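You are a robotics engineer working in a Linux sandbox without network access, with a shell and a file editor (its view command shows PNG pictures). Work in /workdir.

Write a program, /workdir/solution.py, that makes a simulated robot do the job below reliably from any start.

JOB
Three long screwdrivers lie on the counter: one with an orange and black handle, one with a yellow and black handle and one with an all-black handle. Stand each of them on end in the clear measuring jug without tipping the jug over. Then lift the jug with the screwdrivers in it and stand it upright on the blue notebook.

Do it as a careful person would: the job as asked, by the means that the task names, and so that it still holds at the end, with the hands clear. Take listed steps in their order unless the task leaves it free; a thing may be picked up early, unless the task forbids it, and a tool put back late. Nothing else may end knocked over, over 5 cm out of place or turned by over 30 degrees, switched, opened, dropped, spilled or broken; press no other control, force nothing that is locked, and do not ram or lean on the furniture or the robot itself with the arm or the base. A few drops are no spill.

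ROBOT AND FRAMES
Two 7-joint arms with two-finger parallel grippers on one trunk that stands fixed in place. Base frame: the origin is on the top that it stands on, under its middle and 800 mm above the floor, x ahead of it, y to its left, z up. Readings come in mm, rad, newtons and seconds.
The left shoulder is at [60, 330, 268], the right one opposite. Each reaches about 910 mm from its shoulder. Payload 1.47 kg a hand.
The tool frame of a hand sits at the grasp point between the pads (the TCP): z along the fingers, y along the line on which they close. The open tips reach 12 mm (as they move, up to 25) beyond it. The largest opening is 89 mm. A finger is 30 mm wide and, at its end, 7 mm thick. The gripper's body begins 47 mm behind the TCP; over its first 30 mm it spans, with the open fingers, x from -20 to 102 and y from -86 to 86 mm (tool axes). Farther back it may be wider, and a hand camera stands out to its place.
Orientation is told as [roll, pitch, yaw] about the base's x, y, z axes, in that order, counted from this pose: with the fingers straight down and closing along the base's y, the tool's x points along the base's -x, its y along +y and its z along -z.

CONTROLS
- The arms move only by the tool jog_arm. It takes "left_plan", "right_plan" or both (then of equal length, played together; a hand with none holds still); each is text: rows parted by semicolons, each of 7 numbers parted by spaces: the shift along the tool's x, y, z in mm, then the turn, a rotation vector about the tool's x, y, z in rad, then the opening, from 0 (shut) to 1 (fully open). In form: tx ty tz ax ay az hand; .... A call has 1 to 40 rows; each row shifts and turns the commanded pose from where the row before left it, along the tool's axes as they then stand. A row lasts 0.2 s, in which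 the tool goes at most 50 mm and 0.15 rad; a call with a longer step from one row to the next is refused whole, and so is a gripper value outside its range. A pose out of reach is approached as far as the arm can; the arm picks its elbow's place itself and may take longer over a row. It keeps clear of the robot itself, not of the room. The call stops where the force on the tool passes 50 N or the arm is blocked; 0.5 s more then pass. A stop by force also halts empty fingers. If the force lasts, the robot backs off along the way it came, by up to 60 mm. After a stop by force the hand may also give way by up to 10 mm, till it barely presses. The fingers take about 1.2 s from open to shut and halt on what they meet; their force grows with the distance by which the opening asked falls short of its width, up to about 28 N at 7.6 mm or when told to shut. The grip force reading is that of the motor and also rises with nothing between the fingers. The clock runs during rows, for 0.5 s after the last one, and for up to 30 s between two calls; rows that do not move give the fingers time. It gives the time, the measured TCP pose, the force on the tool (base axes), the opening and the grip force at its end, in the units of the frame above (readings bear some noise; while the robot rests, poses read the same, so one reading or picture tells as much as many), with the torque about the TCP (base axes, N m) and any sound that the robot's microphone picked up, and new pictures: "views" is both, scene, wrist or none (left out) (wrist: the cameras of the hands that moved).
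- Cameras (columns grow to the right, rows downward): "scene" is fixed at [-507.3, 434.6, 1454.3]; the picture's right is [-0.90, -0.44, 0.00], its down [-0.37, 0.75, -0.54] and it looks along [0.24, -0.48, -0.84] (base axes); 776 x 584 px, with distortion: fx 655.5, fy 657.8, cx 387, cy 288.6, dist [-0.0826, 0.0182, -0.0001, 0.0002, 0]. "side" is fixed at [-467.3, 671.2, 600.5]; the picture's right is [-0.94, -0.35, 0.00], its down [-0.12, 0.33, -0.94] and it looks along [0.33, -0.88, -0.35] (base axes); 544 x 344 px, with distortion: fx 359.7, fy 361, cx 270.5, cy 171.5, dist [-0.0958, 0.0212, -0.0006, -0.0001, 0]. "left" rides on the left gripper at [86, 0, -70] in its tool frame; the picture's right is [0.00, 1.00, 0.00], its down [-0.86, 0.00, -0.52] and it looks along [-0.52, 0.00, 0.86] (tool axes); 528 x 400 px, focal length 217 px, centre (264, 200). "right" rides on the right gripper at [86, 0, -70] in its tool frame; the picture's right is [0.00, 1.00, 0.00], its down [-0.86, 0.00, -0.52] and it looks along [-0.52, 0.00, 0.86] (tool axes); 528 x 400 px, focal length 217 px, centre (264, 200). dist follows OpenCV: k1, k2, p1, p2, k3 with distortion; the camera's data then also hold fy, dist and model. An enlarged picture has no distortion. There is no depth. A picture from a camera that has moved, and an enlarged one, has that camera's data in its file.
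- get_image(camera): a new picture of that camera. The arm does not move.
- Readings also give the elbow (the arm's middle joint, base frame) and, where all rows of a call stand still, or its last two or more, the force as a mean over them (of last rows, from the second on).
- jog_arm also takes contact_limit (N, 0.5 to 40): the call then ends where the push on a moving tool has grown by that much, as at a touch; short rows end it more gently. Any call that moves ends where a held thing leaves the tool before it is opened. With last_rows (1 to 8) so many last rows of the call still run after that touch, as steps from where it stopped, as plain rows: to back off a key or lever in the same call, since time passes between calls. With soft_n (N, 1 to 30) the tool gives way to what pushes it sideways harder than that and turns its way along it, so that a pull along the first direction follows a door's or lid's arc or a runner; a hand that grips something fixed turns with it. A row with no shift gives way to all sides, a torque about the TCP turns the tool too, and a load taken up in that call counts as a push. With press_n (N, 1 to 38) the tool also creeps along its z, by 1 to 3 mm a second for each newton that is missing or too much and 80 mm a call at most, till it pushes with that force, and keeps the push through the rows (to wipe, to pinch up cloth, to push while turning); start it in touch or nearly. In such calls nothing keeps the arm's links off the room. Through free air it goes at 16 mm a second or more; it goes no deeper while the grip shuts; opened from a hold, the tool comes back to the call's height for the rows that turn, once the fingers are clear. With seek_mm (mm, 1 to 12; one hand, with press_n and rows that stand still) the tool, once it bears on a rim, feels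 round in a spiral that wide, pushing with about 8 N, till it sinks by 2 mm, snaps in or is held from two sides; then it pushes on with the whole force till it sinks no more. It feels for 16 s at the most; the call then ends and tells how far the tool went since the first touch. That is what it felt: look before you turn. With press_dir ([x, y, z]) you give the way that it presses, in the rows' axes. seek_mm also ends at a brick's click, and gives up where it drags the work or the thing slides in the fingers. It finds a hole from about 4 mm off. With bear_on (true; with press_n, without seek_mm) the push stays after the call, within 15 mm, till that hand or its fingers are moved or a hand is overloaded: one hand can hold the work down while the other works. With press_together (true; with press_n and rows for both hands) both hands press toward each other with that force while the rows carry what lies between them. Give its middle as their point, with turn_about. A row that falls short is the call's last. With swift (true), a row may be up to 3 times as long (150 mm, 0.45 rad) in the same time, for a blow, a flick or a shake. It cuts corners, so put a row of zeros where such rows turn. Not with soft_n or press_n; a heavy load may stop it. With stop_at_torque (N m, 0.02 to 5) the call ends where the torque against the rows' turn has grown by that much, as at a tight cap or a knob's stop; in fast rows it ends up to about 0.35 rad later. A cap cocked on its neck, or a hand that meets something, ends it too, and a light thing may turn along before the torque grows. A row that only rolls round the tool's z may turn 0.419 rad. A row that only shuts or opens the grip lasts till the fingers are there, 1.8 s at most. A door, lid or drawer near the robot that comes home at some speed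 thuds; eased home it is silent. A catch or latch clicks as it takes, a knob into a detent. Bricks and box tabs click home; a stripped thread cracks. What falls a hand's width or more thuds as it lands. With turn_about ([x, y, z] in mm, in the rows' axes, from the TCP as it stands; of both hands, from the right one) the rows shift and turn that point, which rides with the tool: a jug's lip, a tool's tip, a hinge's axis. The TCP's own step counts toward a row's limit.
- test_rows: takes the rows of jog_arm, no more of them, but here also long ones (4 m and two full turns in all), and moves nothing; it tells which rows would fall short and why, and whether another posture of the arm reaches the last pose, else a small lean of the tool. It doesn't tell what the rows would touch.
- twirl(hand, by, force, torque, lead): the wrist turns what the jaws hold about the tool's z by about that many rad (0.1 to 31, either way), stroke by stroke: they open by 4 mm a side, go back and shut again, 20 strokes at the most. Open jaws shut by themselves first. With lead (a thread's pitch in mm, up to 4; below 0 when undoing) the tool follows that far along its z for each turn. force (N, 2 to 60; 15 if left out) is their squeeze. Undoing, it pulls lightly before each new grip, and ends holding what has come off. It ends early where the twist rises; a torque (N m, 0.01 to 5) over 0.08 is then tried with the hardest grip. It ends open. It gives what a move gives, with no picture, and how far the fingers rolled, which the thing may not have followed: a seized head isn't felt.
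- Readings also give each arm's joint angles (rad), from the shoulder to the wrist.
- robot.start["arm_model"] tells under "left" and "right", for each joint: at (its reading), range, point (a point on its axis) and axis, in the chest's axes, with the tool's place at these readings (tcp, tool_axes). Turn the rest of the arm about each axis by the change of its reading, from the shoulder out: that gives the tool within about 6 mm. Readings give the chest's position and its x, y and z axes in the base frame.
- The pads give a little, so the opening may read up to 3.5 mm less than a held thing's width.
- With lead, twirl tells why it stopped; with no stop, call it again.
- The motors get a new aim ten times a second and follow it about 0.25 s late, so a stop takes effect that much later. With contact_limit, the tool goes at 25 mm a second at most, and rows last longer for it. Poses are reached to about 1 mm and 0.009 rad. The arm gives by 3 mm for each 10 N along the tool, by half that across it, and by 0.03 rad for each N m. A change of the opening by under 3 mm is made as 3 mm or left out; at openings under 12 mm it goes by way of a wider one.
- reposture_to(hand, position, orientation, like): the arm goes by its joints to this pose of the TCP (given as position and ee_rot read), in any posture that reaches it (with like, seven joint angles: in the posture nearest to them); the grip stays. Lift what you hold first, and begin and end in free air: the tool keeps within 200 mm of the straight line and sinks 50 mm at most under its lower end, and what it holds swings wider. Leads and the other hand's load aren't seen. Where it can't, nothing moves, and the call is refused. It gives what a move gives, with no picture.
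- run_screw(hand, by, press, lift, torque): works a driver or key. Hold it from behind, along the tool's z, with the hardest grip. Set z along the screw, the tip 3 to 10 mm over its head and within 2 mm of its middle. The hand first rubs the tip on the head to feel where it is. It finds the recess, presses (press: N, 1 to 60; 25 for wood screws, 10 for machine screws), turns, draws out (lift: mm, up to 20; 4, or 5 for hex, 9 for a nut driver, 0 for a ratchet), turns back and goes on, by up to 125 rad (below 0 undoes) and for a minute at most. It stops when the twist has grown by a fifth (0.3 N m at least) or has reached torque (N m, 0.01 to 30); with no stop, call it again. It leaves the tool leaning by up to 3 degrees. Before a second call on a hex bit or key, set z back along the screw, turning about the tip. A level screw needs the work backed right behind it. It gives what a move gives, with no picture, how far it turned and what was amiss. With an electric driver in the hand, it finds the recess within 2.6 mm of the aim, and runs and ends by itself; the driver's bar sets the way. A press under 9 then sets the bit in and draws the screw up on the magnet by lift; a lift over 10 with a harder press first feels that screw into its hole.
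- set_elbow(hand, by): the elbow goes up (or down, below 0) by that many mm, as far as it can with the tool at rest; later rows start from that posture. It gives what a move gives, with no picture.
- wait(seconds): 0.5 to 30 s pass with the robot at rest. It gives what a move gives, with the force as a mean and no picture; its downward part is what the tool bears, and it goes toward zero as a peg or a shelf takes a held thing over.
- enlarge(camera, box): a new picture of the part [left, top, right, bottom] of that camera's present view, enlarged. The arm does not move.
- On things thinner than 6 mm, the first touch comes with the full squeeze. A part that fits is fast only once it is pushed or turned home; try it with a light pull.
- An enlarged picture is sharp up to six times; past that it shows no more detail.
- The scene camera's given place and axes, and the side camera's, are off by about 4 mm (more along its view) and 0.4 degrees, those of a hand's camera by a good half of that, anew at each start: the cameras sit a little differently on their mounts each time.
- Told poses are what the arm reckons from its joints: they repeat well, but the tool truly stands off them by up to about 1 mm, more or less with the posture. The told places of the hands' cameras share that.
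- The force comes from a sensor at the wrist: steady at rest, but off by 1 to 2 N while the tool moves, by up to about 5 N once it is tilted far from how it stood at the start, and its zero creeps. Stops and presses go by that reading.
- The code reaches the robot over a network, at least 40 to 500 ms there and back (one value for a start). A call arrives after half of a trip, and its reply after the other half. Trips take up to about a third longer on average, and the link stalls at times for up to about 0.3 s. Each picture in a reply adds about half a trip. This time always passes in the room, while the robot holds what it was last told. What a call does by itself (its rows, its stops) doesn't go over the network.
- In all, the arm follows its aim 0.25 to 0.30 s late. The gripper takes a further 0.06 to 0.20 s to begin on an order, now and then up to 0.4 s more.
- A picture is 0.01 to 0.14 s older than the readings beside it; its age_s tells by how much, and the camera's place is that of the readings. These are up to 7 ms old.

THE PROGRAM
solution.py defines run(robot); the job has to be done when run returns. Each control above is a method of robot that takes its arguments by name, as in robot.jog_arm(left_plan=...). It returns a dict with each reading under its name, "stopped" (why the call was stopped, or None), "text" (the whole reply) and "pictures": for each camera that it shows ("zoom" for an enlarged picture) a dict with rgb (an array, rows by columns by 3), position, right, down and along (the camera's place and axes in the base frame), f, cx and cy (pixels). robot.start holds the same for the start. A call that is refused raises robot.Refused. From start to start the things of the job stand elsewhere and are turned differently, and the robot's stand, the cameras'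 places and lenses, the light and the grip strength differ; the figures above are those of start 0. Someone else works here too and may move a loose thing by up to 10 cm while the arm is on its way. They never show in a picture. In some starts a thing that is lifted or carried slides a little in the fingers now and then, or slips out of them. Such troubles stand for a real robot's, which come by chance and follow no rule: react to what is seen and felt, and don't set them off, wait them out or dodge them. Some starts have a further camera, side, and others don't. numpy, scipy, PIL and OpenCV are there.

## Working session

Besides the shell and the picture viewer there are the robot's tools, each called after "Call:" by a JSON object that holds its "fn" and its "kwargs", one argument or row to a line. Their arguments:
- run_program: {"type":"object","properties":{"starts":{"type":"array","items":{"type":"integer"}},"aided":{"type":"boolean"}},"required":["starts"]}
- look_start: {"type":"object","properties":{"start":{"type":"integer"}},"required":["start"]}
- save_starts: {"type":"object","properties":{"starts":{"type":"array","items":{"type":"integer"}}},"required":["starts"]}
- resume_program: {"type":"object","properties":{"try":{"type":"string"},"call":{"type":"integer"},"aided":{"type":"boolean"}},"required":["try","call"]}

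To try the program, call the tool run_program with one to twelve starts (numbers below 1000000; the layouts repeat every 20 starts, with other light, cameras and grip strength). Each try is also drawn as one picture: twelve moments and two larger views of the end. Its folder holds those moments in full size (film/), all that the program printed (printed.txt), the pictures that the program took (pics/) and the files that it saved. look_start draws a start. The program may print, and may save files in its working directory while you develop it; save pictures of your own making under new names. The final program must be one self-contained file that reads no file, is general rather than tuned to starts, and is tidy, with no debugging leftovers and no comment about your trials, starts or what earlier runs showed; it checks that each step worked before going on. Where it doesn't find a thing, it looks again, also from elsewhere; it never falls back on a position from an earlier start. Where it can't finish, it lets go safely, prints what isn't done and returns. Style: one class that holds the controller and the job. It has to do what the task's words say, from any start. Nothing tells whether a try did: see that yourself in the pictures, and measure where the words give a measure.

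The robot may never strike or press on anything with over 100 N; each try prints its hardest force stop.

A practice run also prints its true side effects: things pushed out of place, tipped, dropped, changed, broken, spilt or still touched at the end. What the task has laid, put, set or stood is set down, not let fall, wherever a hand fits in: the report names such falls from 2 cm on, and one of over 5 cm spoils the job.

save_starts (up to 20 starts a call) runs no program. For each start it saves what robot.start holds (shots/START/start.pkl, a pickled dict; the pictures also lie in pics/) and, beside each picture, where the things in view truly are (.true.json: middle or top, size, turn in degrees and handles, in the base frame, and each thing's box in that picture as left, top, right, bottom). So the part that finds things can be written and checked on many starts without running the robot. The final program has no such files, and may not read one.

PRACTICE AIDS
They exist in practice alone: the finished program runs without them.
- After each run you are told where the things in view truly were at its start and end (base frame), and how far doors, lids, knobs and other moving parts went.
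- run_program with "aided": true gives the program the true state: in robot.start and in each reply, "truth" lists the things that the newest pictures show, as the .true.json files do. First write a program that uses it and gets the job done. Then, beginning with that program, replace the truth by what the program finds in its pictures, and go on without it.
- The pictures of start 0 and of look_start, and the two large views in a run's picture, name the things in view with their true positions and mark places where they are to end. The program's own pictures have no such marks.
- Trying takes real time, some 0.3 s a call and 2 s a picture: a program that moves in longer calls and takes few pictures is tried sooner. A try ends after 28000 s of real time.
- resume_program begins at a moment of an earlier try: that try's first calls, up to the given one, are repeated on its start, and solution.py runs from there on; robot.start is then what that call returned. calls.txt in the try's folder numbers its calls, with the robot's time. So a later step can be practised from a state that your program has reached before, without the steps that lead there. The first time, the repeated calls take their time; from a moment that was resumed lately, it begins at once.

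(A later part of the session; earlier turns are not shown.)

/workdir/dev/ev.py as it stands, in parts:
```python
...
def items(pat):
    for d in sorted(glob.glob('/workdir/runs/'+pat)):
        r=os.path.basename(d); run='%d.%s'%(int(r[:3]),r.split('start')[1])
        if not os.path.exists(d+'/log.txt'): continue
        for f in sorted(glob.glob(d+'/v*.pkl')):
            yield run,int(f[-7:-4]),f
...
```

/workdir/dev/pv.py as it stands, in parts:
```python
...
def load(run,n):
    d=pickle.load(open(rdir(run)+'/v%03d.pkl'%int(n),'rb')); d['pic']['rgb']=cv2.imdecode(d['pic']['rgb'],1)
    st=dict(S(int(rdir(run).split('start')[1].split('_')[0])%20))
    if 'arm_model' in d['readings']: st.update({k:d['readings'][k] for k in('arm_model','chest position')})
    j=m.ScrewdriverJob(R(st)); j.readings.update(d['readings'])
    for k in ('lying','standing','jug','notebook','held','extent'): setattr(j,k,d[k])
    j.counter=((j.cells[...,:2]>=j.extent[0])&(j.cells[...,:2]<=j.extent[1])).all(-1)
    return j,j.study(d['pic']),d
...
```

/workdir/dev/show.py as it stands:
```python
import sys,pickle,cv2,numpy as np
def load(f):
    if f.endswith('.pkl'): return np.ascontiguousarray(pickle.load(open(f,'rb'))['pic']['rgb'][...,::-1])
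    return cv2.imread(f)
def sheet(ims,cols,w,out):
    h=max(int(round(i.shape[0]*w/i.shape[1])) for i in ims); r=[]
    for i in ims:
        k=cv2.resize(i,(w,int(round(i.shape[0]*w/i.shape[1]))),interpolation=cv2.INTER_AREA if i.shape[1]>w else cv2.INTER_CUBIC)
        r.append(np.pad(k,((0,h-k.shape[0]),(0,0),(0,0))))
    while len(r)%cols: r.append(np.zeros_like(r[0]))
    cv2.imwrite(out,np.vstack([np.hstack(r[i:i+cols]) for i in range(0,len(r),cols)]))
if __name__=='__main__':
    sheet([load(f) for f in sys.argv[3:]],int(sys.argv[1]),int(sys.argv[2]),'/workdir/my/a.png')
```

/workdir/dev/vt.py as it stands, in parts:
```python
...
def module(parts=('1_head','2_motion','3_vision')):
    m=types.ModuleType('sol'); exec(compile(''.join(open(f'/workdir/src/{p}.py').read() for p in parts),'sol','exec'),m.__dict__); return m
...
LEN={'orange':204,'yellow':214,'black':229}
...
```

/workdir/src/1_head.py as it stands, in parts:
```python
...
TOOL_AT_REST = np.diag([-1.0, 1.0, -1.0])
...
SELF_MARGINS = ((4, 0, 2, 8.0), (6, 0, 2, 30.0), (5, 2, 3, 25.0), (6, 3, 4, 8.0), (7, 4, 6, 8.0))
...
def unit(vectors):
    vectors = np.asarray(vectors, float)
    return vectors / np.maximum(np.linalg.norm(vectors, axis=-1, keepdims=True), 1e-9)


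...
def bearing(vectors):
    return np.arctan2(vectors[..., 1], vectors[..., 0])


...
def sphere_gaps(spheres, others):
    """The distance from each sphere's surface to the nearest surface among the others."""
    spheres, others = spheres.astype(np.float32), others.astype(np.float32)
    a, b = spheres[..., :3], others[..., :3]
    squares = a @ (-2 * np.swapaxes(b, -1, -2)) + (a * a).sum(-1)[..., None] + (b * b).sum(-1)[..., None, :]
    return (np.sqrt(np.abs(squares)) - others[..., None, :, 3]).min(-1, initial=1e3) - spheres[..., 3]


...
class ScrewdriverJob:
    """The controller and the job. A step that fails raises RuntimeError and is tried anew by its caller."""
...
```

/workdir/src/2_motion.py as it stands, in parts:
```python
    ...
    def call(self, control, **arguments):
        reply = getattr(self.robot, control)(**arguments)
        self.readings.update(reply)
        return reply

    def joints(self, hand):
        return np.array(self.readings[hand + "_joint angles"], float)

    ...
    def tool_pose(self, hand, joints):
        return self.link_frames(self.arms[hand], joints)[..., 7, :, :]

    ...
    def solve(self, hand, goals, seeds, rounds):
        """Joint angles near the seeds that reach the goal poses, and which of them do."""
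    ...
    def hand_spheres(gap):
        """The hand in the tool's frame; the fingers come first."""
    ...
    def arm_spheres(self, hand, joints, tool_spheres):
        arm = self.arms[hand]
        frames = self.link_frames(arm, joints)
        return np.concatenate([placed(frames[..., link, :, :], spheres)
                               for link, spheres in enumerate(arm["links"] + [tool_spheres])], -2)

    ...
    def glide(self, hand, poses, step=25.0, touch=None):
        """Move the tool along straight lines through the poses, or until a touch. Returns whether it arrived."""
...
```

```bash
cd /workdir && ls runs | tail -20 && cat dev/lg.sh && grep -n "SETBACK\|TASK\|REFUSED" runs/010_start3/log.txt | cut -c1-200 && grep -n "REFUSED" runs/*/log.txt | cut -c1-330
```

```text
002_start9
003_start9
004_start9
005_start9
006_start0
006_start10
006_start12
006_start16
006_start19
006_start3
006_start6
006_start7
007_start6
008_start3
009_start2
010_start0
010_start12
010_start3
010_start7
# usage: lg.sh RUNDIR from to   (compact log)
sed -E 's/ T \[[^]]*\]//; s/gap //; s/stopped in row ([0-9]+) \([a-z]+ hand\): TOUCH.*/T\1/; s/ +/ /g; s/\. / /g; s/\.\]/]/g; s/\[ /[/g' /workdir/runs/$1/log.txt | grep -v "^ survey" | awk -v a=$2 -v b=$3 '{ if ($1 ~ /^[0-9]+$/) n=$1; if (n>=a && n<=b) print }' | cut -c1-${4:-150}
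1:TASK survey  0
3:TASK handle_driver orange 0
44:TASK handle_driver yellow 34
88:TASK handle_driver black 72
102:SETBACK RuntimeError('the hand meets something at the black screwdriver')
103:TASK handle_driver black 84
117:SETBACK RuntimeError('the hand meets something at the black screwdriver')
118:TASK handle_driver black 96
133:SETBACK RuntimeError('the hand meets something at the black screwdriver')
134:TASK handle_driver black 109
184:SETBACK RuntimeError('the black screwdriver has not stayed in the jug')
185:TASK handle_driver black 149
195:SETBACK RuntimeError('the black screwdriver has moved')
196:TASK handle_driver black 157
222:SETBACK RuntimeError('the black screwdriver has to be taken anew')
223:TASK handle_driver black 180
245:SETBACK RuntimeError("the black screwdriver does not land on the jug's floor")
246:TASK handle_driver black 199
265:SETBACK RuntimeError("the black screwdriver does not land on the jug's floor")
266:TASK handle_driver black 213
284:SETBACK RuntimeError("the black screwdriver does not land on the jug's floor")
285:TASK lay_down  226
runs/006_start16/log.txt:127:103 reposture_to REFUSED it found no way there; nothing moved
runs/006_start16/log.txt:156:124 reposture_to REFUSED it found no way there; nothing moved
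runs/006_start19/log.txt:119:95 reposture_to REFUSED it found no way there; nothing moved
runs/006_start19/log.txt:120:96 reposture_to REFUSED it found no way there; nothing moved
runs/006_start19/log.txt:123:99 reposture_to REFUSED it found no way there; nothing moved
runs/006_start3/log.txt:144:110 reposture_to REFUSED it found no way there; nothing moved
runs/006_start3/log.txt:159:122 reposture_to REFUSED it found no way there; nothing moved
runs/006_start3/log.txt:160:123 reposture_to REFUSED it found no way there; nothing moved
runs/006_start3/log.txt:162:125 reposture_to REFUSED it found no way there; nothing moved
runs/006_start3/log.txt:164:127 reposture_to REFUSED it found no way there; nothing moved
runs/006_start3/log.txt:165:128 reposture_to REFUSED it found no way there; nothing moved
runs/006_start3/log.txt:166:129 reposture_to REFUSED it found no way there; nothing moved
runs/006_start3/log.txt:176:136 reposture_to REFUSED it found no way there; nothing moved
runs/006_start6/log.txt:116:92 reposture_to REFUSED it found no way there; nothing moved
runs/006_start7/log.txt:72:57 reposture_to REFUSED it found no way there; nothing moved
runs/006_start7/log.txt:74:59 reposture_to REFUSED it found no way there; nothing moved
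runs/006_start7/log.txt:84:66 reposture_to REFUSED it found no way there; nothing moved
runs/006_start7/log.txt:133:105 reposture_to REFUSED it found no way there; nothing moved
runs/006_start7/log.txt:140:109 reposture_to REFUSED it found no way there; nothing moved
runs/006_start7/log.txt:181:141 reposture_to REFUSED it found no way there; nothing moved
runs/006_start7/log.txt:182:142 reposture_to REFUSED it found no way there; nothing moved
runs/006_start7/log.txt:191:148 reposture_to REFUSED it found no way there; nothing moved
runs/006_start7/log.txt:239:187 reposture_to REFUSED it found no way there; nothing moved
runs/006_start7/log.txt:242:190 reposture_to REFUSED it found no way there; nothing moved
runs/010_start12/log.txt:100:82 reposture_to REFUSED it found no way there; nothing moved [2.36, 1.01, -2.09, 2.32, -2.14, -0.76, -2.37] [2.39, 0.63, -2.05, 2.06, -1.19, -0.08, -1.54]
runs/010_start12/log.txt:101:83 reposture_to REFUSED it found no way there; nothing moved [2.36, 1.01, -2.09, 2.32, -2.14, -0.76, -2.37] [2.5, 0.63, -2.12, 1.85, -1.53, 0.18, -1.25]
runs/010_start12/log.txt:102:84 reposture_to REFUSED it found no way there; nothing moved [2.36, 1.01, -2.09, 2.32, -2.14, -0.76, -2.37] [2.1, 0.41, -2.4, 2.2, -1.5, -0.31, -1.6]
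runs/010_start12/log.txt:104:86 reposture_to REFUSED it found no way there; nothing moved [2.19, 0.52, -2.47, 2.34, -1.79, -0.33, -1.34] [2.03, 0.03, -2.87, 2.36, -1.44, 0.1, -0.33]
runs/010_start12/log.txt:105:87 reposture_to REFUSED it found no way there; nothing moved [2.19, 0.52, -2.47, 2.34, -1.79, -0.33, -1.34] [1.97, 0.71, -2.56, 1.96, -1.37, 0.48, -0.99]
runs/010_start12/log.txt:106:88 reposture_to REFUSED it found no way there; nothing moved [2.19, 0.52, -2.47, 2.34, -1.79, -0.33, -1.34] [1.86, 0.13, -2.59, 1.94, -1.14, 0.47, -0.58]
runs/010_start12/log.txt:110:89 reposture_to REFUSED it found no way there; nothing moved [2.19, 0.52, -2.47, 2.34, -1.79, -0.33, -1.34] [2.25, 0.62, -2.57, 2.41, -0.96, 0.32, -0.77]
runs/010_start12/log.txt:111:90 reposture_to REFUSED it found no way there; nothing moved [2.19, 0.52, -2.47, 2.34, -1.79, -0.33, -1.34] [2.2, 0.54, -2.44, 2.33, -1.2, 0.48, -0.48]
runs/010_start12/log.txt:112:91 reposture_to REFUSED it found no way there; nothing moved [2.19, 0.52, -2.47, 2.34, -1.79, -0.33, -1.34] [2.22, 0.63, -2.53, 2.4, -0.95, 0.35, -0.73]
runs/010_start12/log.txt:113:92 reposture_to REFUSED it found no way there; nothing moved [2.19, 0.52, -2.47, 2.34, -1.79, -0.33, -1.34] [2.02, 0.55, -2.51, 2.36, -0.52, 0.27, -1.68]
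runs/010_start12/log.txt:114:93 reposture_to REFUSED it found no way there; nothing moved [2.19, 0.52, -2.47, 2.34, -1.79, -0.33, -1.34] [2.31, 0.43, -2.3, 2.27, -0.6, 1.0, 0.18]
runs/010_start12/log.txt:115:94 reposture_to REFUSED it found no way there; nothing moved [2.19, 0.52, -2.47, 2.34, -1.79, -0.33, -1.34] [1.87, 0.32, -2.67, 2.02, -1.1, 0.65, -0.01]
runs/010_start12/log.txt:117:95 reposture_to REFUSED it found no way there; nothing moved [2.19, 0.52, -2.47, 2.34, -1.79, -0.33, -1.34] [2.29, 0.69, -2.39, 2.42, -1.02, 0.4, -0.55]
runs/010_start12/log.txt:137:111 reposture_to REFUSED it found no way there; nothing moved [1.53, 0.94, -2.68, 2.57, -2.35, -0.88, 1.74] [1.99, 0.93, -2.56, 2.57, -1.65, -0.08, 0.08]
runs/010_start7/log.txt:89:72 reposture_to REFUSED it found no way there; nothing moved [0.52, -0.28, 0.27, 1.98, 1.61, -0.39, -0.5] [0.32, -0.38, 0.31, 2.16, 0.26, 0.35, -0.97]
runs/010_start7/log.txt:90:73 reposture_to REFUSED it found no way there; nothing moved [0.52, -0.28, 0.27, 1.98, 1.61, -0.39, -0.5] [0.61, -0.24, 0.17, 2.05, 0.46, 0.49, -0.78]
runs/010_start7/log.txt:91:74 reposture_to REFUSED it found no way there; nothing moved [0.52, -0.28, 0.27, 1.98, 1.61, -0.39, -0.5] [0.43, -0.45, 0.16, 2.23, 0.19, 0.24, -1.04]
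runs/010_start7/log.txt:92:75 reposture_to REFUSED it found no way there; nothing moved [0.52, -0.28, 0.27, 1.98, 1.61, -0.39, -0.5] [-0.08, -0.43, 0.64, 2.08, 0.43, 0.37, -0.99]
```

```bash
cd /workdir && cat dev/fake.py | head -150; cat dev/fakeall.sh; head -30 runs/010_start3/calls.txt | cut -c1-250
```

```text
"""kinematic fake robot: truth in place of vision"""
import sys; sys.path.insert(0,'/workdir/dev')
from vt import *
from scipy.spatial.transform import Rotation as Rot
m=module(('1_head','2_motion','3_vision','4_job'))
class Fake:
    class Refused(Exception): pass
    def __init__(s,st): s.start=st; s.n=0; s.len=0
    def out(s,h,q,**k):
        P=s.j.tool_pose(h,q)
        return {h+'_joint angles':q,h+'_position':P[:3,3],h+'_ee_rot':Rot.from_matrix(P[:3,:3]@m.TOOL_AT_REST).as_euler('xyz'),'stopped':None,**k}
    def reposture_to(s,hand,position,like,orientation):
        s.n+=1; s.len+=np.linalg.norm(np.array(like)-s.j.joints(hand)); return s.out(hand,np.array(like))
    def wait(s,seconds): return {h+'_wrist_force':[0,0,-4*(s.j.opening[h]==0)] for h in m.HANDS}
    def jog_arm(s,left_plan=None,right_plan=None,contact_limit=None):
        h='left' if left_plan else 'right'; rows=np.array([r.split() for r in (left_plan or right_plan).split(';')],float); P=s.j.pose(h); q=s.j.joints(h)
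        for r in rows:
            E=np.eye(4); E[:3,3]=r[:3]; E[:3,:3]=Rot.from_rotvec(r[3:6]).as_matrix(); P=P@E
            Q,ok=s.j.solve(h,P[None],q[None],20); q=Q[0]
            if not ok[0]: print('   !! short')
        return s.out(h,q,**{h+'_finger_gap':rows[-1,6]*89 or (33.7 if len(s.j.standing)<3 else 2)})
class J(m.ScrewdriverJob):
    def snap(s,c): return s.v0
    def inspect(s,hand,thing):
        s.look_at(hand,s.place_of(thing),400 if thing=='jug' else 330)
        # pretend the look carved the surroundings, save the lamp side
        return s.v0
    def inspect_jug(s,hand):
        s.inspect(hand,'jug')
        for n,(b,a) in s.standing.items():
            L=m.DRIVERS[n]['length']; tip=b+L*a; tip[2]=s.jug[3]+3; c=np.r_[s.jug[:2],s.jug[3]+145]; o=m.unit((b-c)*[1,1,0]); a=m.unit(tip-c-44*o); s.standing[n]=(tip-L*a,a)
    def check_jug_in_place(s,h=None): pass
    def fine_aim(s,h,n): return np.zeros(3)
    def has_slid(s): return False
    def notebook_has_moved(s,h): return False
    def lower(s,h,depth,touch):
        s.glide(h,[m.shifted(s.pose(h),-(depth-(18 if depth==53 else 4))*m.UP)]); return True
    def survey(s,views):
        for v in views: s.carve(v)
        s.v0=dict(views[-1]); s.v0['shine']=s.v0['shine']*0; T=s.T
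        s.lying={n:tdriver(T,n) for n in m.DRIVERS}; s.jug=tjug(T); s.notebook=np.r_[T['notebook']['centre'][:2],np.radians(T['notebook']['yaw'])]
        sg=np.sign(s.notebook[0]); oy={6:-400,16:-400,18:-400,10:-200,7:-100,19:-100,9:-50,5:-50,1:-50}.get(s.i,0)
        x,y=s.cells[...,0]*sg,s.cells[...,1]*sg-oy
        s.heights[(y>165)&(x<540)|(y>340)|(y>70)&(x<420)]=0
        s.update_map()
    def insertions(s,*a):
        r=super().insertions(*a); s.ins=r[0]; return r
    def ranked(s,hand,legs,costs,*a,**k):
        s.last=legs,costs; return super().ranked(hand,legs,costs,*a,**k)
    def explain_j(s,hand,c):
        leg=s.last[0][c[1]]; q=c[2][None]; o=[]
        for P in leg:
            q,_=s.solve(hand,P[None],q,20); o.append('%.0f/%.2f/%.0f'%(np.linalg.norm(P[:3,3]-s.arms[hand]['shoulder']),np.linalg.svd(s.jacobian(hand,q)[1],compute_uv=False)[0,-1],s.arm_clearance(hand,q,s.hand_spheres(28))[0][0]))
        w,pc=s.pinches(hand); i=np.abs(w[:,1]-leg[1]).sum((1,2)).argmin()
        print('      slant J base %.1f pinch %.1f (best %.1f) nb dist %.0f z %s'%(s.last[1][c[1]],pc[i],pc.min(),np.linalg.norm(s.notebook[:2]-s.arms[hand]['shoulder'][:2]),leg[-2][:3,2].round(1)),*o[::2],q.round(1))
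    def explain(s,hand,c):
        _,name,held=s.held; leg=s.ins[c[1]]; P=leg[-1]; b,a=m.carried(P,held); f=s.place_of('jug'); home=m.bearing(s.arms[hand]['shoulder']-f); rel=lambda x: round(np.degrees((x-home+np.pi)%(2*np.pi)-np.pi))
        handle,shaft=np.split(s.driver_spheres(name,held),[7]); sp=np.vstack([s.hand_spheres(34),handle])
        print('      %s slant %.0f%+d side %d from %d others %s jugh %d | crowd %.1f fing %.0f clr %.0f out %.0f brush %.0f arm %.1f dist %.0f'%(name[0],np.degrees(np.arccos(held[1][2])),np.sign(held[1][0]),rel(m.bearing(b-f)),rel(m.bearing(-P[:3,2])),[rel(m.bearing(x-f)) for x,_ in s.standing.values()],rel(s.jug[2]),s.crowding(hand,np.arange(24)*np.pi/12)[round(m.bearing(b-f)*12/np.pi)%24],s.tool_clearance(hand,P,s.hand_spheres(60)),s.tool_clearance(hand,leg,sp).min(),s.tool_clearance(hand,s.way_out(P),s.hand_spheres(60)).min(),s.room_gaps(hand,m.placed(leg,shaft),low=True).min(),s.follow(hand,leg[None],c[2][None],sp)[0],np.linalg.norm((f-s.arms[hand]['shoulder'])[:2])))
    def travel_to_best(s,hand,options):
        t=time.time(); n=s.robot.n; k=super().travel_to_best(hand,options); c=[o for o in options if o[1]==k][0]
        P=s.pose(hand); print('   %-12s %s opts %2d cost %.1f moves %d (%.1fs) at %s z %s x %s q %s'%(sys._getframe(1).f_code.co_name,hand[0],len(options),c[0],s.robot.n-n,time.time()-t,P[:3,3].round(),P[:3,2].round(1),P[:3,0].round(1),c[2].round(1))) if V or sys._getframe(1).f_code.co_name not in('look_at',) else 0
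        if X and sys._getframe(1).f_code.co_name=='stand_in_jug': s.explain(hand,c)
        if X and sys._getframe(1).f_code.co_name=='move_jug': s.explain_j(hand,c)
        return k
X='-x' in sys.argv
V='-v' in sys.argv
for i in [int(a) for a in sys.argv[1:] if a[0]!='-']:
    r=Fake(S(i)); j=J(r); r.j=j; j.T=truth(i); j.i=i; t=time.time(); print('start',i); j.run(); print('   time %.0f moves %d len %.0f'%(time.time()-t,r.n,r.len),flush=True)
cd /workdir; export OMP_NUM_THREADS=1; (python dev/fake.py 0 1 2 3 4 5 6 7 8 9 > /tmp/f1.txt 2>&1 & python dev/fake.py 10 11 12 13 14 15 16 17 18 19 > /tmp/f2.txt 2>&1; wait); cat /tmp/f1.txt /tmp/f2.txt | grep -v park | sed -E 's/ +opts +/ /; s/ cost / /; s/ moves ([0-9]+) \(.*/ m\1/; s/stand_in_jug/S/; s/pick_up/P/; s/move_jug/J/' | tr -s ' ' | tr '\n' '|' | sed 's/start/\nstart/g'
1 6.9 s reposture_to
2 8.6 s reposture_to
3 11.2 s reposture_to
4 11.2 s get_image
5 11.4 s get_image
6 14.4 s enlarge
7 14.7 s enlarge
8 17.2 s reposture_to
9 17.3 s get_image
10 17.5 s get_image
11 23.1 s reposture_to
12 24.6 s jog_arm
13 24.7 s get_image
14 26.1 s jog_arm
15 29.4 s jog_arm
16 30.8 s jog_arm
17 33.1 s jog_arm
18 33.2 s get_image
19 38.4 s reposture_to
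20 42.5 s reposture_to
21 42.7 s get_image
22 44.6 s enlarge
23 51.0 s jog_arm
24 52.2 s wait
25 56.4 s jog_arm
26 57.6 s wait
27 57.7 s enlarge
28 59.1 s jog_arm
29 62.2 s jog_arm
30 64.9 s reposture_to
```

```bash
cd /workdir && bash dev/lg.sh 010_start3 72 125 170; ls runs/010_start3 | head -5; ls dev
```

```text
73 jog l take_hand/set_opening [475 373 311] 88.8 F [-0.3, 0.0, 0.2] rows 1 lim None 
 plan look_at 26 [0.7, 0.8, 0.8]
74 rep l inspect/look_at [168 483 257] 88.8 F [0.1, 0.2, 0.0] dq 0.11 
 plan pick_up 4 [2.9, 4.3, 4.7]
77 rep l handle_driver/pick_up [439 580 205] 88.8 F [-0.1, 0.0, 0.2] dq 0.12 
78 rep l handle_driver/pick_up [337 555 104] 88.8 F [0.0, 0.0, 0.3] dq 0.16 
79 rep l handle_driver/pick_up [145 438 117] 88.8 F [-0.1, 0.1, 0.1] dq 0.12 
80 jog l pick_up/set_opening [145 438 116] 62.0 F [-0.1, 0.1, 0.1] rows 1 lim None 
 lying 81 fine_aim 0.81 [black grip [-2 2 -0] tip [-4 -1 -0] ] change [2 -0 0]
82 jog l pick_up/glide [144 438 83] 61.5 F [0.0, -0.2, 0.1] rows 3 lim None 
83 jog l pick_up/glide [144 438 61] 61.5 F [-0.3, -0.1, 0.2] rows 13 lim 5 
84 jog l pick_up/glide [144 439 116] 61.5 F [-0.1, 0.1, -0.2] rows 5 lim None 
SETBACK RuntimeError('the hand meets something at the black screwdriver')
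TASK handle_driver black 84
85 jog l take_hand/set_opening [144 439 116] 88.8 F [-0.2, 0.0, -0.3] rows 1 lim None 
 plan look_at 23 [1.5, 1.7, 1.7]
86 rep l inspect/look_at [313 571 82] 88.8 F [0.1, -0.1, 0.2] dq 0.00 
87 rep l inspect/look_at [384 635 209] 88.8 F [0.3, -0.1, 0.1] dq 0.10 
88 rep l inspect/look_at [129 525 257] 88.8 F [0.3, 0.3, 0.0] dq 0.11 
 plan pick_up 5 [4.3, 4.4, 4.5]
91 rep l handle_driver/pick_up [144 436 117] 88.8 F [0.0, 0.1, 0.2] dq 0.05 
92 jog l pick_up/set_opening [145 436 117] 61.5 F [0.1, 0.0, 0.1] rows 1 lim None 
 lying 93 fine_aim 0.84 [black grip [-2 2 -0] tip [-2 1 -0] ] change [1 1 0]
94 jog l pick_up/glide [146 438 82] 61.5 F [0.1, 0.0, 0.0] rows 3 lim None 
95 jog l pick_up/glide [146 438 56] 61.5 F [-0.2, 0.3, 0.1] rows 13 lim 5 
96 jog l pick_up/glide [147 438 116] 61.5 F [-0.2, 0.0, -0.2] rows 5 lim None 
SETBACK RuntimeError('the hand meets something at the black screwdriver')
TASK handle_driver black 96
97 jog l take_hand/set_opening [147 438 116] 88.8 F [-0.1, 0.0, -0.2] rows 1 lim None 
 plan look_at 24 [0.7, 0.7, 0.9]
98 rep l inspect/look_at [124 526 257] 88.8 F [0.1, -0.3, -0.1] dq 0.08 
 plan pick_up 4 [4.1, 4.3, 4.7]
101 rep l handle_driver/pick_up [117 442 170] 88.8 F [-0.2, -0.1, -0.4] dq 0.08 
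102 rep l handle_driver/pick_up [155 403 150] 88.8 F [-0.1, -0.2, -0.2] dq 0.02 
103 rep l handle_driver/pick_up [255 385 164] 88.8 F [-0.2, -0.1, -0.3] dq 0.03 
104 rep l handle_driver/pick_up [145 437 116] 88.8 F [-0.1, -0.2, 0.1] dq 0.05 
105 jog l pick_up/set_opening [145 437 116] 61.5 F [0.1, -0.2, 0.1] rows 1 lim None 
 lying 106 fine_aim 0.83 [black grip [-1 2 -0] tip [-2 1 -0] ] change [1 -0 0]
107 jog l pick_up/glide [145 438 82] 61.5 F [-0.6, 0.1, 0.5] rows 3 lim None 
108 jog l pick_up/glide [145 439 55] 61.5 F [-0.1, 0.0, 0.0] rows 13 lim 5 
109 jog l pick_up/glide [146 438 117] 61.5 F [-0.1, 0.0, -0.5] rows 6 lim None 
SETBACK RuntimeError('the hand meets something at the black screwdriver')
TASK handle_driver black 109
110 jog l take_hand/set_opening [146 438 117] 88.8 F [-0.1, 0.0, -0.4] rows 1 lim None 
 plan look_at 20 [1.2, 1.5, 1.6]
111 rep l inspect/look_at [117 529 257] 88.8 F [0.0, -0.1, -0.1] dq 0.02 
 plan pick_up 11 [5.5, 6.1, 6.3]
114 rep l handle_driver/pick_up [191 407 122] 88.8 F [-0.1, 0.0, 0.1] dq 0.03 
115 jog l pick_up/set_opening [191 406 122] 61.5 F [-0.2, 0.1, -0.1] rows 1 lim None 
 lying 116 fine_aim 0.79 [black grip [-1 1 -0] tip [-1 -0 -0] ] change [1 3 0]
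117 jog l pick_up/glide [176 419 87] 61.5 F [0.3, 0.1, -0.2] rows 3 lim None 
118 jog l pick_up/glide [153 434 40] 61.5 F [0.0, 0.2, 0.1] rows 15 lim 5 
119 jog l pick_up/glide [153 434 42] 61.5 F [0.0, 0.0, 0.0] rows 1 lim None 
120 jog l pick_up/set_opening [153 434 42] 26.5 F [-0.1, 0.0, 0.0] rows 1 lim None 
121 jog l pick_up/glide [193 408 122] 24.8 F [-0.2, -0.1, -1.3] rows 8 lim None 
 held 122 0.12 flip +1 slant 42 tip change 165 along -104
 plan stand_in_jug 40 [2.3, 2.6, 2.7]
123 rep l handle_driver/stand_in_jug [447 329 297] 24.8 F [-0.4, 0.0, -1.1] dq 0.04 
124 rep l handle_driver/stand_in_jug [499 262 445] 24.8 F [-0.3, -0.1, -1.3] dq 0.04 
125 rep l handle_driver/stand_in_jug [503 358 430] 24.8 F [-0.1, -0.1, -1.0] dq 0.05 
calls.txt
film
film.png
log.txt
pics
base.py
build.sh
carve.py
col.py
devtail.py
e1.py
e2.py
ev.py
ev2.py
fake.py
fakeall.sh
kin0.py
lg.sh
moved.py
ov.py
pv.py
replay.py
selfc.py
selfd.py
show.py
stand.py
vt.py
yaw.py
```

```bash
cd /workdir && bash dev/lg.sh 010_start7 60 80 200; bash dev/lg.sh 010_start12 72 100 200 | cut -c1-130; cat dev/vt.py
```

```text
62 rep l handle_driver/pick_up [298 262 117] 88.8 F [0.2, -0.4, 0.4] dq 0.03 
63 jog l pick_up/set_opening [298 262 118] 62.1 F [0.1, -0.2, 0.5] rows 1 lim None 
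 lying 64 fine_aim 0.94 [yellow grip [2 2 -0] tip [-4 2 -0] ] change [-1 -1 0]
65 jog l pick_up/glide [298 262 83] 62.1 F [0.0, -0.4, 0.5] rows 3 lim None 
66 jog l pick_up/glide [298 262 32] 62.1 F [0.3, -0.7, 0.3] rows 13 lim 5 
67 jog l pick_up/set_opening [298 263 31] 33.9 F [0.5, -0.4, 0.7] rows 1 lim None 
68 jog l pick_up/glide [297 261 117] 33.9 F [-0.1, -0.2, -0.6] rows 8 lim None 
 held 69 0.83 flip +1 slant 62 tip change 2 along -2
 plan stand_in_jug 40 [1.9, 2.0, 2.1]
70 rep l handle_driver/stand_in_jug [315 60 373] 33.9 F [0.3, 0.0, -0.6] dq 0.06 
71 rep l handle_driver/stand_in_jug [529 67 570] 33.9 F [0.2, -0.3, -0.9] dq 0.01 
72 reposture_to REFUSED it found no way there; nothing moved [0.52, -0.28, 0.27, 1.98, 1.61, -0.39, -0.5] [0.32, -0.38, 0.31, 2.16, 0.26, 0.35, -0.97]
73 reposture_to REFUSED it found no way there; nothing moved [0.52, -0.28, 0.27, 1.98, 1.61, -0.39, -0.5] [0.61, -0.24, 0.17, 2.05, 0.46, 0.49, -0.78]
74 reposture_to REFUSED it found no way there; nothing moved [0.52, -0.28, 0.27, 1.98, 1.61, -0.39, -0.5] [0.43, -0.45, 0.16, 2.23, 0.19, 0.24, -1.04]
75 reposture_to REFUSED it found no way there; nothing moved [0.52, -0.28, 0.27, 1.98, 1.61, -0.39, -0.5] [-0.08, -0.43, 0.64, 2.08, 0.43, 0.37, -0.99]
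76 rep l handle_driver/stand_in_jug [554 189 461] 33.9 F [0.2, -0.4, -0.7] dq 0.08 
77 rep l handle_driver/stand_in_jug [490 276 409] 33.6 F [0.4, -0.1, -0.7] dq 0.04 
 held 78 0.92 flip +1 slant 62 tip change 2 along -1
 jug 79 jug_in_scene 0.59 [2 -0] [jug [-4 0] yaw 3 z 0/0 tilt 0]
80 jog l stand_in_jug/glide [490 275 213] 33.6 F [0.4, -0.2, -0.7] rows 26 lim 4 
72 rep l handle_driver/pick_up [377 -60 144] 88.7 F [0.0, -0.4, -0.2] dq 0.08 
73 rep l handle_driver/pick_up [232 168 121] 88.7 F [0.4, -0.8, -0.3] dq 0.03 
74 jog l pick_up/set_opening [232 168 121] 61.5 F [0.5, -0.6, 0.0] rows 1 lim None 
 lying 75 fine_aim 0.78 [orange grip [4 -0 -0] tip [4 -0 -0] ] change [-2 1 0]
76 jog l pick_up/glide [231 169 88] 61.5 F [0.7, -0.6, -0.4] rows 3 lim None 
77 jog l pick_up/glide [231 169 37] 61.5 F [0.6, -0.2, -0.2] rows 13 lim 5 
78 jog l pick_up/set_opening [231 169 37] 33.2 F [0.8, -0.9, 0.3] rows 1 lim None 
79 jog l pick_up/glide [230 169 122] 33.2 F [0.0, -0.2, -0.7] rows 8 lim None 
 held 80 0.84 flip +1 slant 72 tip change 6 along -2
 plan stand_in_jug 9 [7.8, 7.8, 8.8]
81 rep l handle_driver/stand_in_jug [393 80 250] 33.2 F [0.9, -0.2, -0.7] dq 0.02 
82 reposture_to REFUSED it found no way there; nothing moved [2.36, 1.01, -2.09, 2.32, -2.14, -0.76, -2.37] [2.39, 0.63, -2.05, 2.
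83 reposture_to REFUSED it found no way there; nothing moved [2.36, 1.01, -2.09, 2.32, -2.14, -0.76, -2.37] [2.5, 0.63, -2.12, 1.8
84 reposture_to REFUSED it found no way there; nothing moved [2.36, 1.01, -2.09, 2.32, -2.14, -0.76, -2.37] [2.1, 0.41, -2.4, 2.2,
85 rep l handle_driver/stand_in_jug [556 314 358] 33.2 F [-0.2, -0.9, -0.6] dq 0.01 
86 reposture_to REFUSED it found no way there; nothing moved [2.19, 0.52, -2.47, 2.34, -1.79, -0.33, -1.34] [2.03, 0.03, -2.87, 2.
87 reposture_to REFUSED it found no way there; nothing moved [2.19, 0.52, -2.47, 2.34, -1.79, -0.33, -1.34] [1.97, 0.71, -2.56, 1.
88 reposture_to REFUSED it found no way there; nothing moved [2.19, 0.52, -2.47, 2.34, -1.79, -0.33, -1.34] [1.86, 0.13, -2.59, 1.
SETBACK RuntimeError('the left arm finds no way')
TASK handle_driver orange 88
 plan look_at 40 [0.9, 0.9, 1.0]
89 reposture_to REFUSED it found no way there; nothing moved [2.19, 0.52, -2.47, 2.34, -1.79, -0.33, -1.34] [2.25, 0.62, -2.57, 2.
90 reposture_to REFUSED it found no way there; nothing moved [2.19, 0.52, -2.47, 2.34, -1.79, -0.33, -1.34] [2.2, 0.54, -2.44, 2.3
91 reposture_to REFUSED it found no way there; nothing moved [2.19, 0.52, -2.47, 2.34, -1.79, -0.33, -1.34] [2.22, 0.63, -2.53, 2.
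92 reposture_to REFUSED it found no way there; nothing moved [2.19, 0.52, -2.47, 2.34, -1.79, -0.33, -1.34] [2.02, 0.55, -2.51, 2.
93 reposture_to REFUSED it found no way there; nothing moved [2.19, 0.52, -2.47, 2.34, -1.79, -0.33, -1.34] [2.31, 0.43, -2.3, 2.2
94 reposture_to REFUSED it found no way there; nothing moved [2.19, 0.52, -2.47, 2.34, -1.79, -0.33, -1.34] [1.87, 0.32, -2.67, 2.
 plan look_at 38 [1.9, 1.9, 1.9]
95 reposture_to REFUSED it found no way there; nothing moved [2.19, 0.52, -2.47, 2.34, -1.79, -0.33, -1.34] [2.29, 0.69, -2.39, 2.
96 rep l inspect/look_at [440 501 330] 32.5 F [-0.2, -0.4, -1.0] dq 0.09 
 plan look_at 40 [0.7, 0.9, 1.0]
99 rep l inspect/look_at [473 291 321] 32.5 F [-0.3, -0.4, -0.8] dq 0.09 
 plan look_at 40 [0.5, 0.5, 0.6]
import sys,json,pickle,time,types; sys.path.insert(0,'/workdir/dev')
import numpy as np, cv2
from show import sheet
np.set_printoptions(precision=2,suppress=True,linewidth=200)
def module(parts=('1_head','2_motion','3_vision')):
    m=types.ModuleType('sol'); exec(compile(''.join(open(f'/workdir/src/{p}.py').read() for p in parts),'sol','exec'),m.__dict__); return m
S=lambda i: pickle.load(open(f'/workdir/shots/{i}/start.pkl','rb'))
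def truth(i):
    T={}
    for c in ('scene','side','left','right'):
        try: T.update({t['name']:t for t in json.load(open(f'/workdir/shots/{i}/pics/000_{c}.true.json'))['things']})
        except FileNotFoundError: pass
    return T
NAMES={'orange':'cross screwdriver','yellow':'flat screwdriver','black':'nut driver'}
LEN={'orange':204,'yellow':214,'black':229}
def tdriver(T,n):
    t=T[NAMES[n]]; c=np.array(t['centre'],float); d=c-np.array(t['handles'][0]); d/=np.linalg.norm(d)
    if t['tilt']<10 and abs(d[2])<.2: y=np.radians(t['yaw']); d=np.array([np.cos(y),np.sin(y),0])
    return c-d*LEN[n]/2,d
def tjug(T):
    t=T['measuring jug']; y=np.radians(t['yaw']); return np.array([t['centre'][0]-15*np.cos(y),t['centre'][1]-15*np.sin(y),y,t['foot_top_z'][0]])
class R:
    class Refused(Exception): pass
    def __init__(s,st): s.start=st
def paint(v):
    im=v['bare'][...,None]*[40,40,120]+v['orange'][...,None]*[0,128,255]+v['yellow'][...,None]*[0,255,255]+v['black'][...,None]*[255,255,255]+v['blue'][...,None]*[255,0,0]+(1-v['seen'][...,None])*v['rgb'][...,::-1]*[.2,.5,.2]
    return np.clip(im,0,255).astype(np.uint8)
if __name__=='__main__':
    m=module(); ims=[]
    for i in map(int,sys.argv[2:]):
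        s=S(i); j=m.ScrewdriverJob(R(s)); t=time.time(); v=j.study(s['pictures'][sys.argv[1]]); ims.append(paint(v))
    print(time.time()-t); sheet(ims,4,480,'/workdir/my/a.png')
```

```bash
cd /workdir && cat > dev/exp_head.py <<'EOF'

import pickle
np.set_printoptions(precision=2, suppress=True, linewidth=200)
def resumed(robot, i):
    now = dict(robot.start)
    st = pickle.load(open(f'/workdir/shots/{i}/start.pkl', 'rb'))
    class P:
        Refused = robot.Refused
        start = st
        def __getattr__(s, k): return getattr(robot, k)
    j = ScrewdriverJob(P()); j.readings.update(now); return j
def rep(j, hand, q):
    pose = j.tool_pose(hand, np.array(q)); angles = Rotation.from_matrix(pose[:3, :3] @ TOOL_AT_REST).as_euler("xyz")
    try:
        r = j.call("reposture_to", hand=hand, position=pose[:3, 3].tolist(), orientation=angles.tolist(), like=list(map(float, q)))
        print('ok', j.joints(hand), pose[:3, 3].round(), pose[:3, 2], r['stopped']); return True
    except j.robot.Refused as e:
        print('REF', np.array(q), pose[:3, 3].round(), pose[:3, 2], e); return False
def test(j, hand, pose):
    P = j.pose(hand); d = np.linalg.inv(P) @ pose
    row = [*d[:3, 3], *Rotation.from_matrix(d[:3, :3]).as_rotvec(), j.opening[hand] / 89]
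    r = j.robot.test_rows(**{hand + '_plan': ' '.join('%.4f' % v for v in row)}); print('test:', r['text'][:700], [k for k in r if k not in ('text',)])
EOF
cat > /tmp/e.py <<'EOF'
def run(robot):
    j = resumed(robot, 7); j.opening['left'] = 0
    q0 = j.joints('left'); print(q0, j.pose('left')[:3, 3], j.pose('left')[:3, 2])
    goal = np.array([0.32, -0.38, 0.31, 2.16, 0.26, 0.35, -0.97])
    test(j, 'left', j.tool_pose('left', goal))
    rep(j, 'left', goal)
    for s in np.linspace(0, 1, 7)[1:]:
        rep(j, 'left', q0 + s * (goal - q0))
    print('back')
    rep(j, 'left', q0)
EOF
cat src/1_head.py src/2_motion.py src/3_vision.py src/4_job.py dev/exp_head.py /tmp/e.py > solution.py; sed -n 68,74p runs/010_start7/calls.txt
```

```text
68 133.2 s jog_arm
69 133.4 s get_image
70 137.7 s reposture_to
71 140.4 s reposture_to
72 143.7 s reposture_to
73 146.0 s reposture_to
74 146.2 s get_image
```

Call:
{"fn": "resume_program", "kwargs": {
  "try": "010_start7",
  "call": 71
}}

```text
start 7: the program ran to its end; ended at 148 s after 9 calls; force stops 0; side effects: flat driver is still touched; picture: runs/011_start7/film.png
truly, at the start (base frame, mm): cross screwdriver middle [261.0, 53.0, 15.0], turned -170.0 degrees; measuring jug middle [520.0, 305.0, 73.0], turned -90.0 degrees; flat screwdriver middle [163.0, 227.0, 15.0], turned -11.0 degrees; nut driver middle [90.0, 506.0, 15.0], turned -65.0 degrees; notebook middle [615.0, 582.0, 7.0], turned -74.0 degrees; 60 watt test bulb middle [480.0, 0.0, 96.0], turned 180.0 degrees; test lamp cord middle [335.0, -22.0, 6.0]; test lamp's white plug middle [211.0, -61.0, 19.0], turned -161.0 degrees; test lamp middle [480.0, 0.0, 34.0], turned 180.0 degrees; counter test board fuse middle [610.0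, 62.0, 70.0], turned -90.0 degrees; shut inverter's mains plug middle [211.0, -171.0, 19.0], turned 173.0 degrees
truly, at the end (base frame, mm): cross screwdriver middle [543.0, 347.0, 106.0], turned -172.0 degrees; measuring jug middle [520.0, 305.0, 73.0], turned -90.0 degrees; flat screwdriver middle [515.0, -76.0, 494.0], turned -79.0 degrees; nut driver middle [90.0, 506.0, 15.0], turned -65.0 degrees; notebook middle [615.0, 582.0, 7.0], turned -74.0 degrees; shut inverter's cover screw middle [439.0, -550.0, 146.0], turned -90.0 degrees; red wing nut middle [270.0, -792.0, 229.0], turned -90.0 degrees; shut inverter's cover middle [324.0, -420.0, 88.0], turned -90.0 degrees; shut inverter charge rate switch middle [171.0, -510.0, 109.0], turned to -11.0 degrees (shut -11.0, open 11.0); black wing nut middle [370.0, -792.0, 229.0], turned -90.0 degrees; shut inverter middle [340.0, -420.0, 76.0], turned -90.0 degrees; shut inverter's cover screw middle [210.0, -290.0, 146.0], turned -90.0 degrees; shut inverter fuse cap middle [479.0, -520.0, 83.0], turned -90.0 degrees; 60 watt test bulb middle [480.0, 0.0, 96.0], turned 180.0 degrees; orange vent cap of cell 4 middle [278.0, -875.0, 212.0], turned -90.0 degrees; orange vent cap of cell 1 middle [362.0, -875.0, 212.0], turned -90.0 degrees
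truly, parts that move: shut inverter charge rate switch turns from -11 (shut) to 11 (open) degrees: -11 at the start, -11 to -11 on the way, -11 at the end
[ 0.52 -0.28  0.27  1.98  1.61 -0.39 -0.5 ] [529.3  67.5 570.3] [ 0.92 -0.36 -0.11]
test: every row is in reach ['stopped', 'every row is in reach', 'pictures']
REF [ 0.32 -0.38  0.31  2.16  0.26  0.35 -0.97] [490.  -5. 488.] [ 0.67 -0.5  -0.54] it found no way there; nothing moved
ok [ 0.52 -0.3   0.25  2.02  1.37 -0.28 -0.57] [529.  45. 589.] [ 0.89 -0.46 -0.08] None
ok [ 0.46 -0.31  0.29  2.02  1.24 -0.15 -0.74] [522.  21. 594.] [ 0.83 -0.55 -0.1 ] None
ok [ 0.43 -0.33  0.28  2.08  0.91 -0.02 -0.72] [513.   0. 584.] [ 0.78 -0.61 -0.17] None
ok [ 0.38 -0.35  0.3   2.1   0.73  0.1  -0.83] [503. -13. 561.] [ 0.73 -0.62 -0.28] None
ok [ 0.31 -0.37  0.34  2.12  0.53  0.24 -0.93] [495. -16. 527.] [ 0.7  -0.59 -0.41] None
ok [ 0.33 -0.38  0.3   2.16  0.26  0.35 -0.96] [490.  -5. 488.] [ 0.67 -0.5  -0.54] None
back
REF [ 0.52 -0.28  0.27  1.98  1.61 -0.39 -0.5 ] [529.  68. 570.] [ 0.93 -0.36 -0.12] it found no way there; nothing moved
```

```bash
cd /workdir && cat > /tmp/e.py <<'EOF'
def own(j, q):
    first = j.arms['left']['first']; sp = j.arm_spheres('left', q, j.hand_spheres(62))
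    return [round(float(sphere_gaps(sp[first[o]:], sp[first[l]:first[h]]).min())) for o, l, h, m in SELF_MARGINS]
def run(robot):
    j = resumed(robot, 3); j.opening['left'] = 62; h = 'left'
    q0 = j.joints(h); P = j.pose(h); print(q0, P[:3, 3], P[:3, 2], P[:3, 0], own(j, q0), j.readings['left_elbow'])
    print(j.arms[h]['limits'].T)
    for z in (60, 45, 31):
        G = P.copy(); G[2, 3] = z
        q, ok = j.solve(h, G[None], q0[None], 30); print(z, q[0], own(j, q[0]))
        test(j, h, G)
    r = j.glide(h, [G], step=4, touch=5); print(r, j.readings['text'][:900]); print(j.joints(h), own(j, j.joints(h)))
    test(j, h, G)
    r = j.glide(h, [G], step=4); print(r, j.readings['text'][:300]); print(j.joints(h), own(j, j.joints(h)))
    rep(j, h, q[0]); print(j.pose(h)[:3, 3], own(j, j.joints(h)))
EOF
cat src/1_head.py src/2_motion.py src/3_vision.py src/4_job.py dev/exp_head.py /tmp/e.py > solution.py; sed -n 80,84p runs/010_start3/calls.txt
```

```text
80 159.6 s jog_arm
81 159.7 s get_image
82 161.1 s jog_arm
83 163.2 s jog_arm
84 164.8 s jog_arm
```

Call:
{"fn": "resume_program", "kwargs": {
  "try": "010_start3",
  "call": 82
}}

```text
start 3: the program ran to its end; ended at 164 s after 7 calls; force stops 0; side effects: none; picture: runs/012_start3/film.png
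truly, at the start (base frame, mm): cross screwdriver middle [320.0, 220.0, 15.0], turned -180.0 degrees; measuring jug middle [520.0, 405.0, 73.0], turned -90.0 degrees; flat screwdriver middle [295.0, 305.0, 15.0], turned -8.0 degrees; nut driver middle [60.0, 491.0, 15.0], turned 149.0 degrees; notebook middle [621.0, 714.0, 7.0], turned -74.0 degrees; 60 watt test bulb middle [480.0, 100.0, 96.0], turned -180.0 degrees; shut inverter's cover screw middle [210.0, -190.0, 146.0], turned -90.0 degrees; test lamp's white plug middle [211.0, 39.0, 19.0], turned -35.0 degrees; test lamp cord middle [190.0, 98.0, 24.0]; shut inverter's mains plug middle [211.0, -71.0, 19.0], turned 173.0 degrees; test lamp middle [480.0, 100.0, 34.0], turned -180.0 degrees; shut inverter power switch middle [171.0, -230.0, 109.0], turned to -11.0 degrees (shut -11.0, open 11.0); counter test board fuse middle [610.0, 162.0, 70.0], turned -90.0 degrees
truly, at the end (base frame, mm): cross screwdriver middle [531.0, 440.0, 103.0], turned -136.0 degrees; measuring jug middle [520.0, 405.0, 73.0], turned -90.0 degrees; flat screwdriver middle [505.0, 390.0, 106.0], turned 54.0 degrees; nut driver middle [60.0, 491.0, 15.0], turned 149.0 degrees; notebook middle [621.0, 714.0, 7.0], turned -74.0 degrees; test lamp cord middle [190.0, 98.0, 24.0]; test lamp's white plug middle [211.0, 39.0, 19.0], turned -35.0 degrees
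truly, parts that move: shut inverter power switch turns from -11 (shut) to 11 (open) degrees: -11 at the start, -11 to -11 on the way, -11 at the end; left counter socket switch turns from -11 (shut) to 11 (open) degrees: -11 at the start, -11 to -11 on the way, -11 at the end; right counter socket switch turns from -11 (shut) to 11 (open) degrees: -11 at the start, -11 to -11 on the way, -11 at the end; screwdriver drawer slides from 0 (shut) to 360 (open) mm: 0 at the start, 0 to 0 on the way, 0 at the end
 [31, 31, 105, 176, 48]
test: left hand would fall short: row 1 (row 1: the arm would meet the robot's body; short by 16.0 mm and 0.0 rad; no clear posture reaches the last pose from here; it does with the tool turned by [-0.157, 0.087, 0.192] rad about the base axes) ['stopped', 'left hand would fall short', 'pictures']
31 [ 2.51 -0.73 -2.44  2.62  2.26 -1.09  0.47] [31, 31, 112, 177, 47]
test: left hand would fall short: row 1 (row 1: the arm would meet the robot's body; short by 31.0 mm and 0.0 rad; no clear posture reaches the last pose from here; it does with the tool turned by [-0.157, 0.087, 0.192] rad about the base axes) ['stopped', 'left hand would fall short', 'pictures']
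False clock: 163.3
left_position: [144.0, 438.7, 61.2]
left_ee_rot: [-0.002, 0.836, -0.555]
left_wrist_force: [0.2, 0.0, 0.1]
left_torque: [0.02, 0.02, 0.02]
left_finger_gap: 61.5
left_grip_force: 0.0
left_joint angles: [2.456, -0.611, -2.377, 2.648, 2.356, -1.117, 0.363]
left_elbow: [237.0, 428.0, 486.1]
left hand out of reach, approached as far as the arm can: row 6 (row 6: the arm would meet the robot's body; short by 3.0 mm and 0.0 rad)
right_position: [-217.1, -215.5, 398.1]
right_ee_rot: [0.002, 0.0, -0.395]
right_wrist_force: [-0.4, -0.1, -0.3]
right_torque: [0.02, -0.06, 0.02]
right_finger_gap: 88.8
right_grip_force: 0.1
right_joint angles: [1.719, -0.773, 0.59, 2.039, 0.407, 1.768, -0.497]
right_elbow: [56.7, -506.0, 507.9]
left joints allow a turn about the tool's z of: [0.175, -0.524]
chest position: [0.1, -0.2, 268.3]
chest axes: [[1.0, 0.0, 0.0], [0.0, 1.0, 0.0], [0.0, 0.0, 1.0]]
[ 2.46 -0.61 -2.38  2.65  2.36 -1.12  0.36] [32, 32, 97, 174, 48]
test: left hand would fall short: row 1 (row 1: the arm would meet the robot's body; short by 30.0 mm and 0.0 rad; no clear posture reaches the last pose from here; it does with the tool turned by [-0.157, 0.087, 0.192] rad about the base axes) ['stopped', 'left hand would fall short', 'pictures']
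False clock: 164.2
left_position: [143.9, 438.7, 61.2]
left_ee_rot: [-0.002, 0.836, -0.555]
left_wrist_force: [0.1, 0.1, 0.1]
left_torque: [0.02, 0.01, 0.02]
left_finger_gap: 61.5
left_grip_force: 0.0
left_joint angles: [2.456, -0.611, -2.377, 2.648, 2.356, -1.117, 0.363]
left_elbow: [237.0, 428.0, 486.1]
[ 2.46 -0.61 -2.38  2.65  2.36 -1.12  0.36] [32, 32, 97, 174, 48]
REF [ 2.51 -0.73 -2.44  2.62  2.26 -1.09  0.47] [144. 438.  31.] [-0.63  0.39 -0.67] it found no way there; nothing moved
[143.9 438.7  61.2] [32, 32, 97, 174, 48]
```

```bash
cd /workdir && cat > /tmp/st.py <<'EOF'
import sys,glob,pickle; sys.path.insert(0,'/workdir/dev')
from vt import *
m=module()
for d in sorted(glob.glob('/workdir/runs/'+sys.argv[1])):
    print(d[-11:]); last={}
    for f in sorted(glob.glob(d+'/v*.pkl')):
        v=pickle.load(open(f,'rb'))
        for n,(b,a) in v['standing'].items():
            tip=b+LEN[n]*a-np.r_[v['jug'][:2],0]; rim=b+a*(b[2]-145-v['jug'][3])/-a[2]-np.r_[v['jug'][:2],0]
            t=(round(np.degrees(m.bearing(rim))),round(np.hypot(*rim[:2])),round(tip[0]),round(tip[1]))
            if n not in last or np.abs(np.subtract(last[n],t)).max()>6:
                o=m.unit(rim*[1,1,0]); print('  ',f[-7:-4],n,'side %d r %d tip off %.0f skew %.0f'%(t[0],t[1],tip@o,tip@np.cross([0,0,1],o)), 'NEW' if n not in last else '')
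                last[n]=t
EOF
python /tmp/st.py '010*'
```

```text
/010_start0
   033 yellow side 152 r 31 tip off 10 skew 1 NEW
   036 yellow side 162 r 48 tip off 29 skew -1 
   062 orange side 72 r 21 tip off 9 skew -1 NEW
   065 yellow side 163 r 48 tip off 27 skew 6 
   065 orange side 58 r 38 tip off -34 skew 1 
   092 black side -31 r 32 tip off 10 skew -0 NEW
   095 yellow side 163 r 48 tip off 27 skew -4 
   095 black side -33 r 48 tip off 11 skew -25 
   104 orange side 60 r 43 tip off -39 skew 19 
   104 black side -27 r 48 tip off -1 skew -1 
   115 yellow side -108 r 48 tip off 28 skew -2 
   115 orange side 149 r 43 tip off -39 skew 19 
   115 black side 62 r 48 tip off -1 skew -1 
   128 yellow side -102 r 48 tip off 24 skew 5 
   128 orange side 156 r 42 tip off -37 skew 17 
   128 black side 70 r 48 tip off -2 skew -9 
010_start12
   030 black side 45 r 32 tip off 11 skew -0 NEW
   033 black side 44 r 40 tip off 38 skew 6 
   061 yellow side 135 r 33 tip off 12 skew 0 NEW
   064 black side -97 r 31 tip off 46 skew 1 
   064 yellow side 135 r 43 tip off 13 skew -5 
   107 black side -72 r 38 tip off 43 skew 17 
   109 black side 6 r 38 tip off 43 skew 17 
   109 yellow side 134 r 41 tip off -2 skew -5 
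   126 orange side -106 r 22 tip off 11 skew -1 NEW
   139 black side -72 r 38 tip off 43 skew 17 
   139 yellow side 137 r 44 tip off 6 skew -10 
   139 orange side -86 r 47 tip off 35 skew 29 
   141 black side 35 r 48 tip off 14 skew -3 
   150 black side 22 r 32 tip off 45 skew -2 
   150 yellow side 138 r 45 tip off 3 skew -1 
   150 orange side -101 r 45 tip off 21 skew -11 
   182 black side 46 r 31 tip off 45 skew -0 
   206 yellow side 145 r 47 tip off 31 skew 11 
   206 orange side -93 r 33 tip off 43 skew 16 
   208 black side 55 r 41 tip off 12 skew -45 
/010_start3
   031 orange side 46 r 21 tip off -8 skew 0 NEW
   034 orange side 54 r 43 tip off 1 skew 3 
   069 yellow side -121 r 32 tip off 10 skew 0 NEW
   072 yellow side -118 r 45 tip off -2 skew 14 
   138 black side 151 r 33 tip off 11 skew 1 NEW
   143 orange side 48 r 41 tip off -37 skew -5 
   143 yellow side -118 r 45 tip off 1 skew -0 
/010_start7
   032 orange side 44 r 32 tip off 12 skew -1 NEW
   035 orange side 68 r 28 tip off 45 skew 3 
   089 yellow side -120 r 34 tip off 13 skew 0 NEW
   092 orange side 39 r 41 tip off 24 skew 9 
   092 yellow side -122 r 45 tip off 6 skew -0 
   121 black side 132 r 32 tip off 11 skew -2 NEW
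   124 black side 141 r 47 tip off 9 skew 17 
   133 yellow side -122 r 45 tip off 9 skew 8 
   144 orange side -21 r 40 tip off 24 skew 1 
   144 yellow side 178 r 45 tip off 9 skew 8 
   144 black side 82 r 47 tip off 10 skew 16 
   156 orange side -10 r 42 tip off 29 skew -8 
   156 yellow side -179 r 45 tip off 9 skew 5 
   156 black side 58 r 33 tip off 40 skew -20 
```

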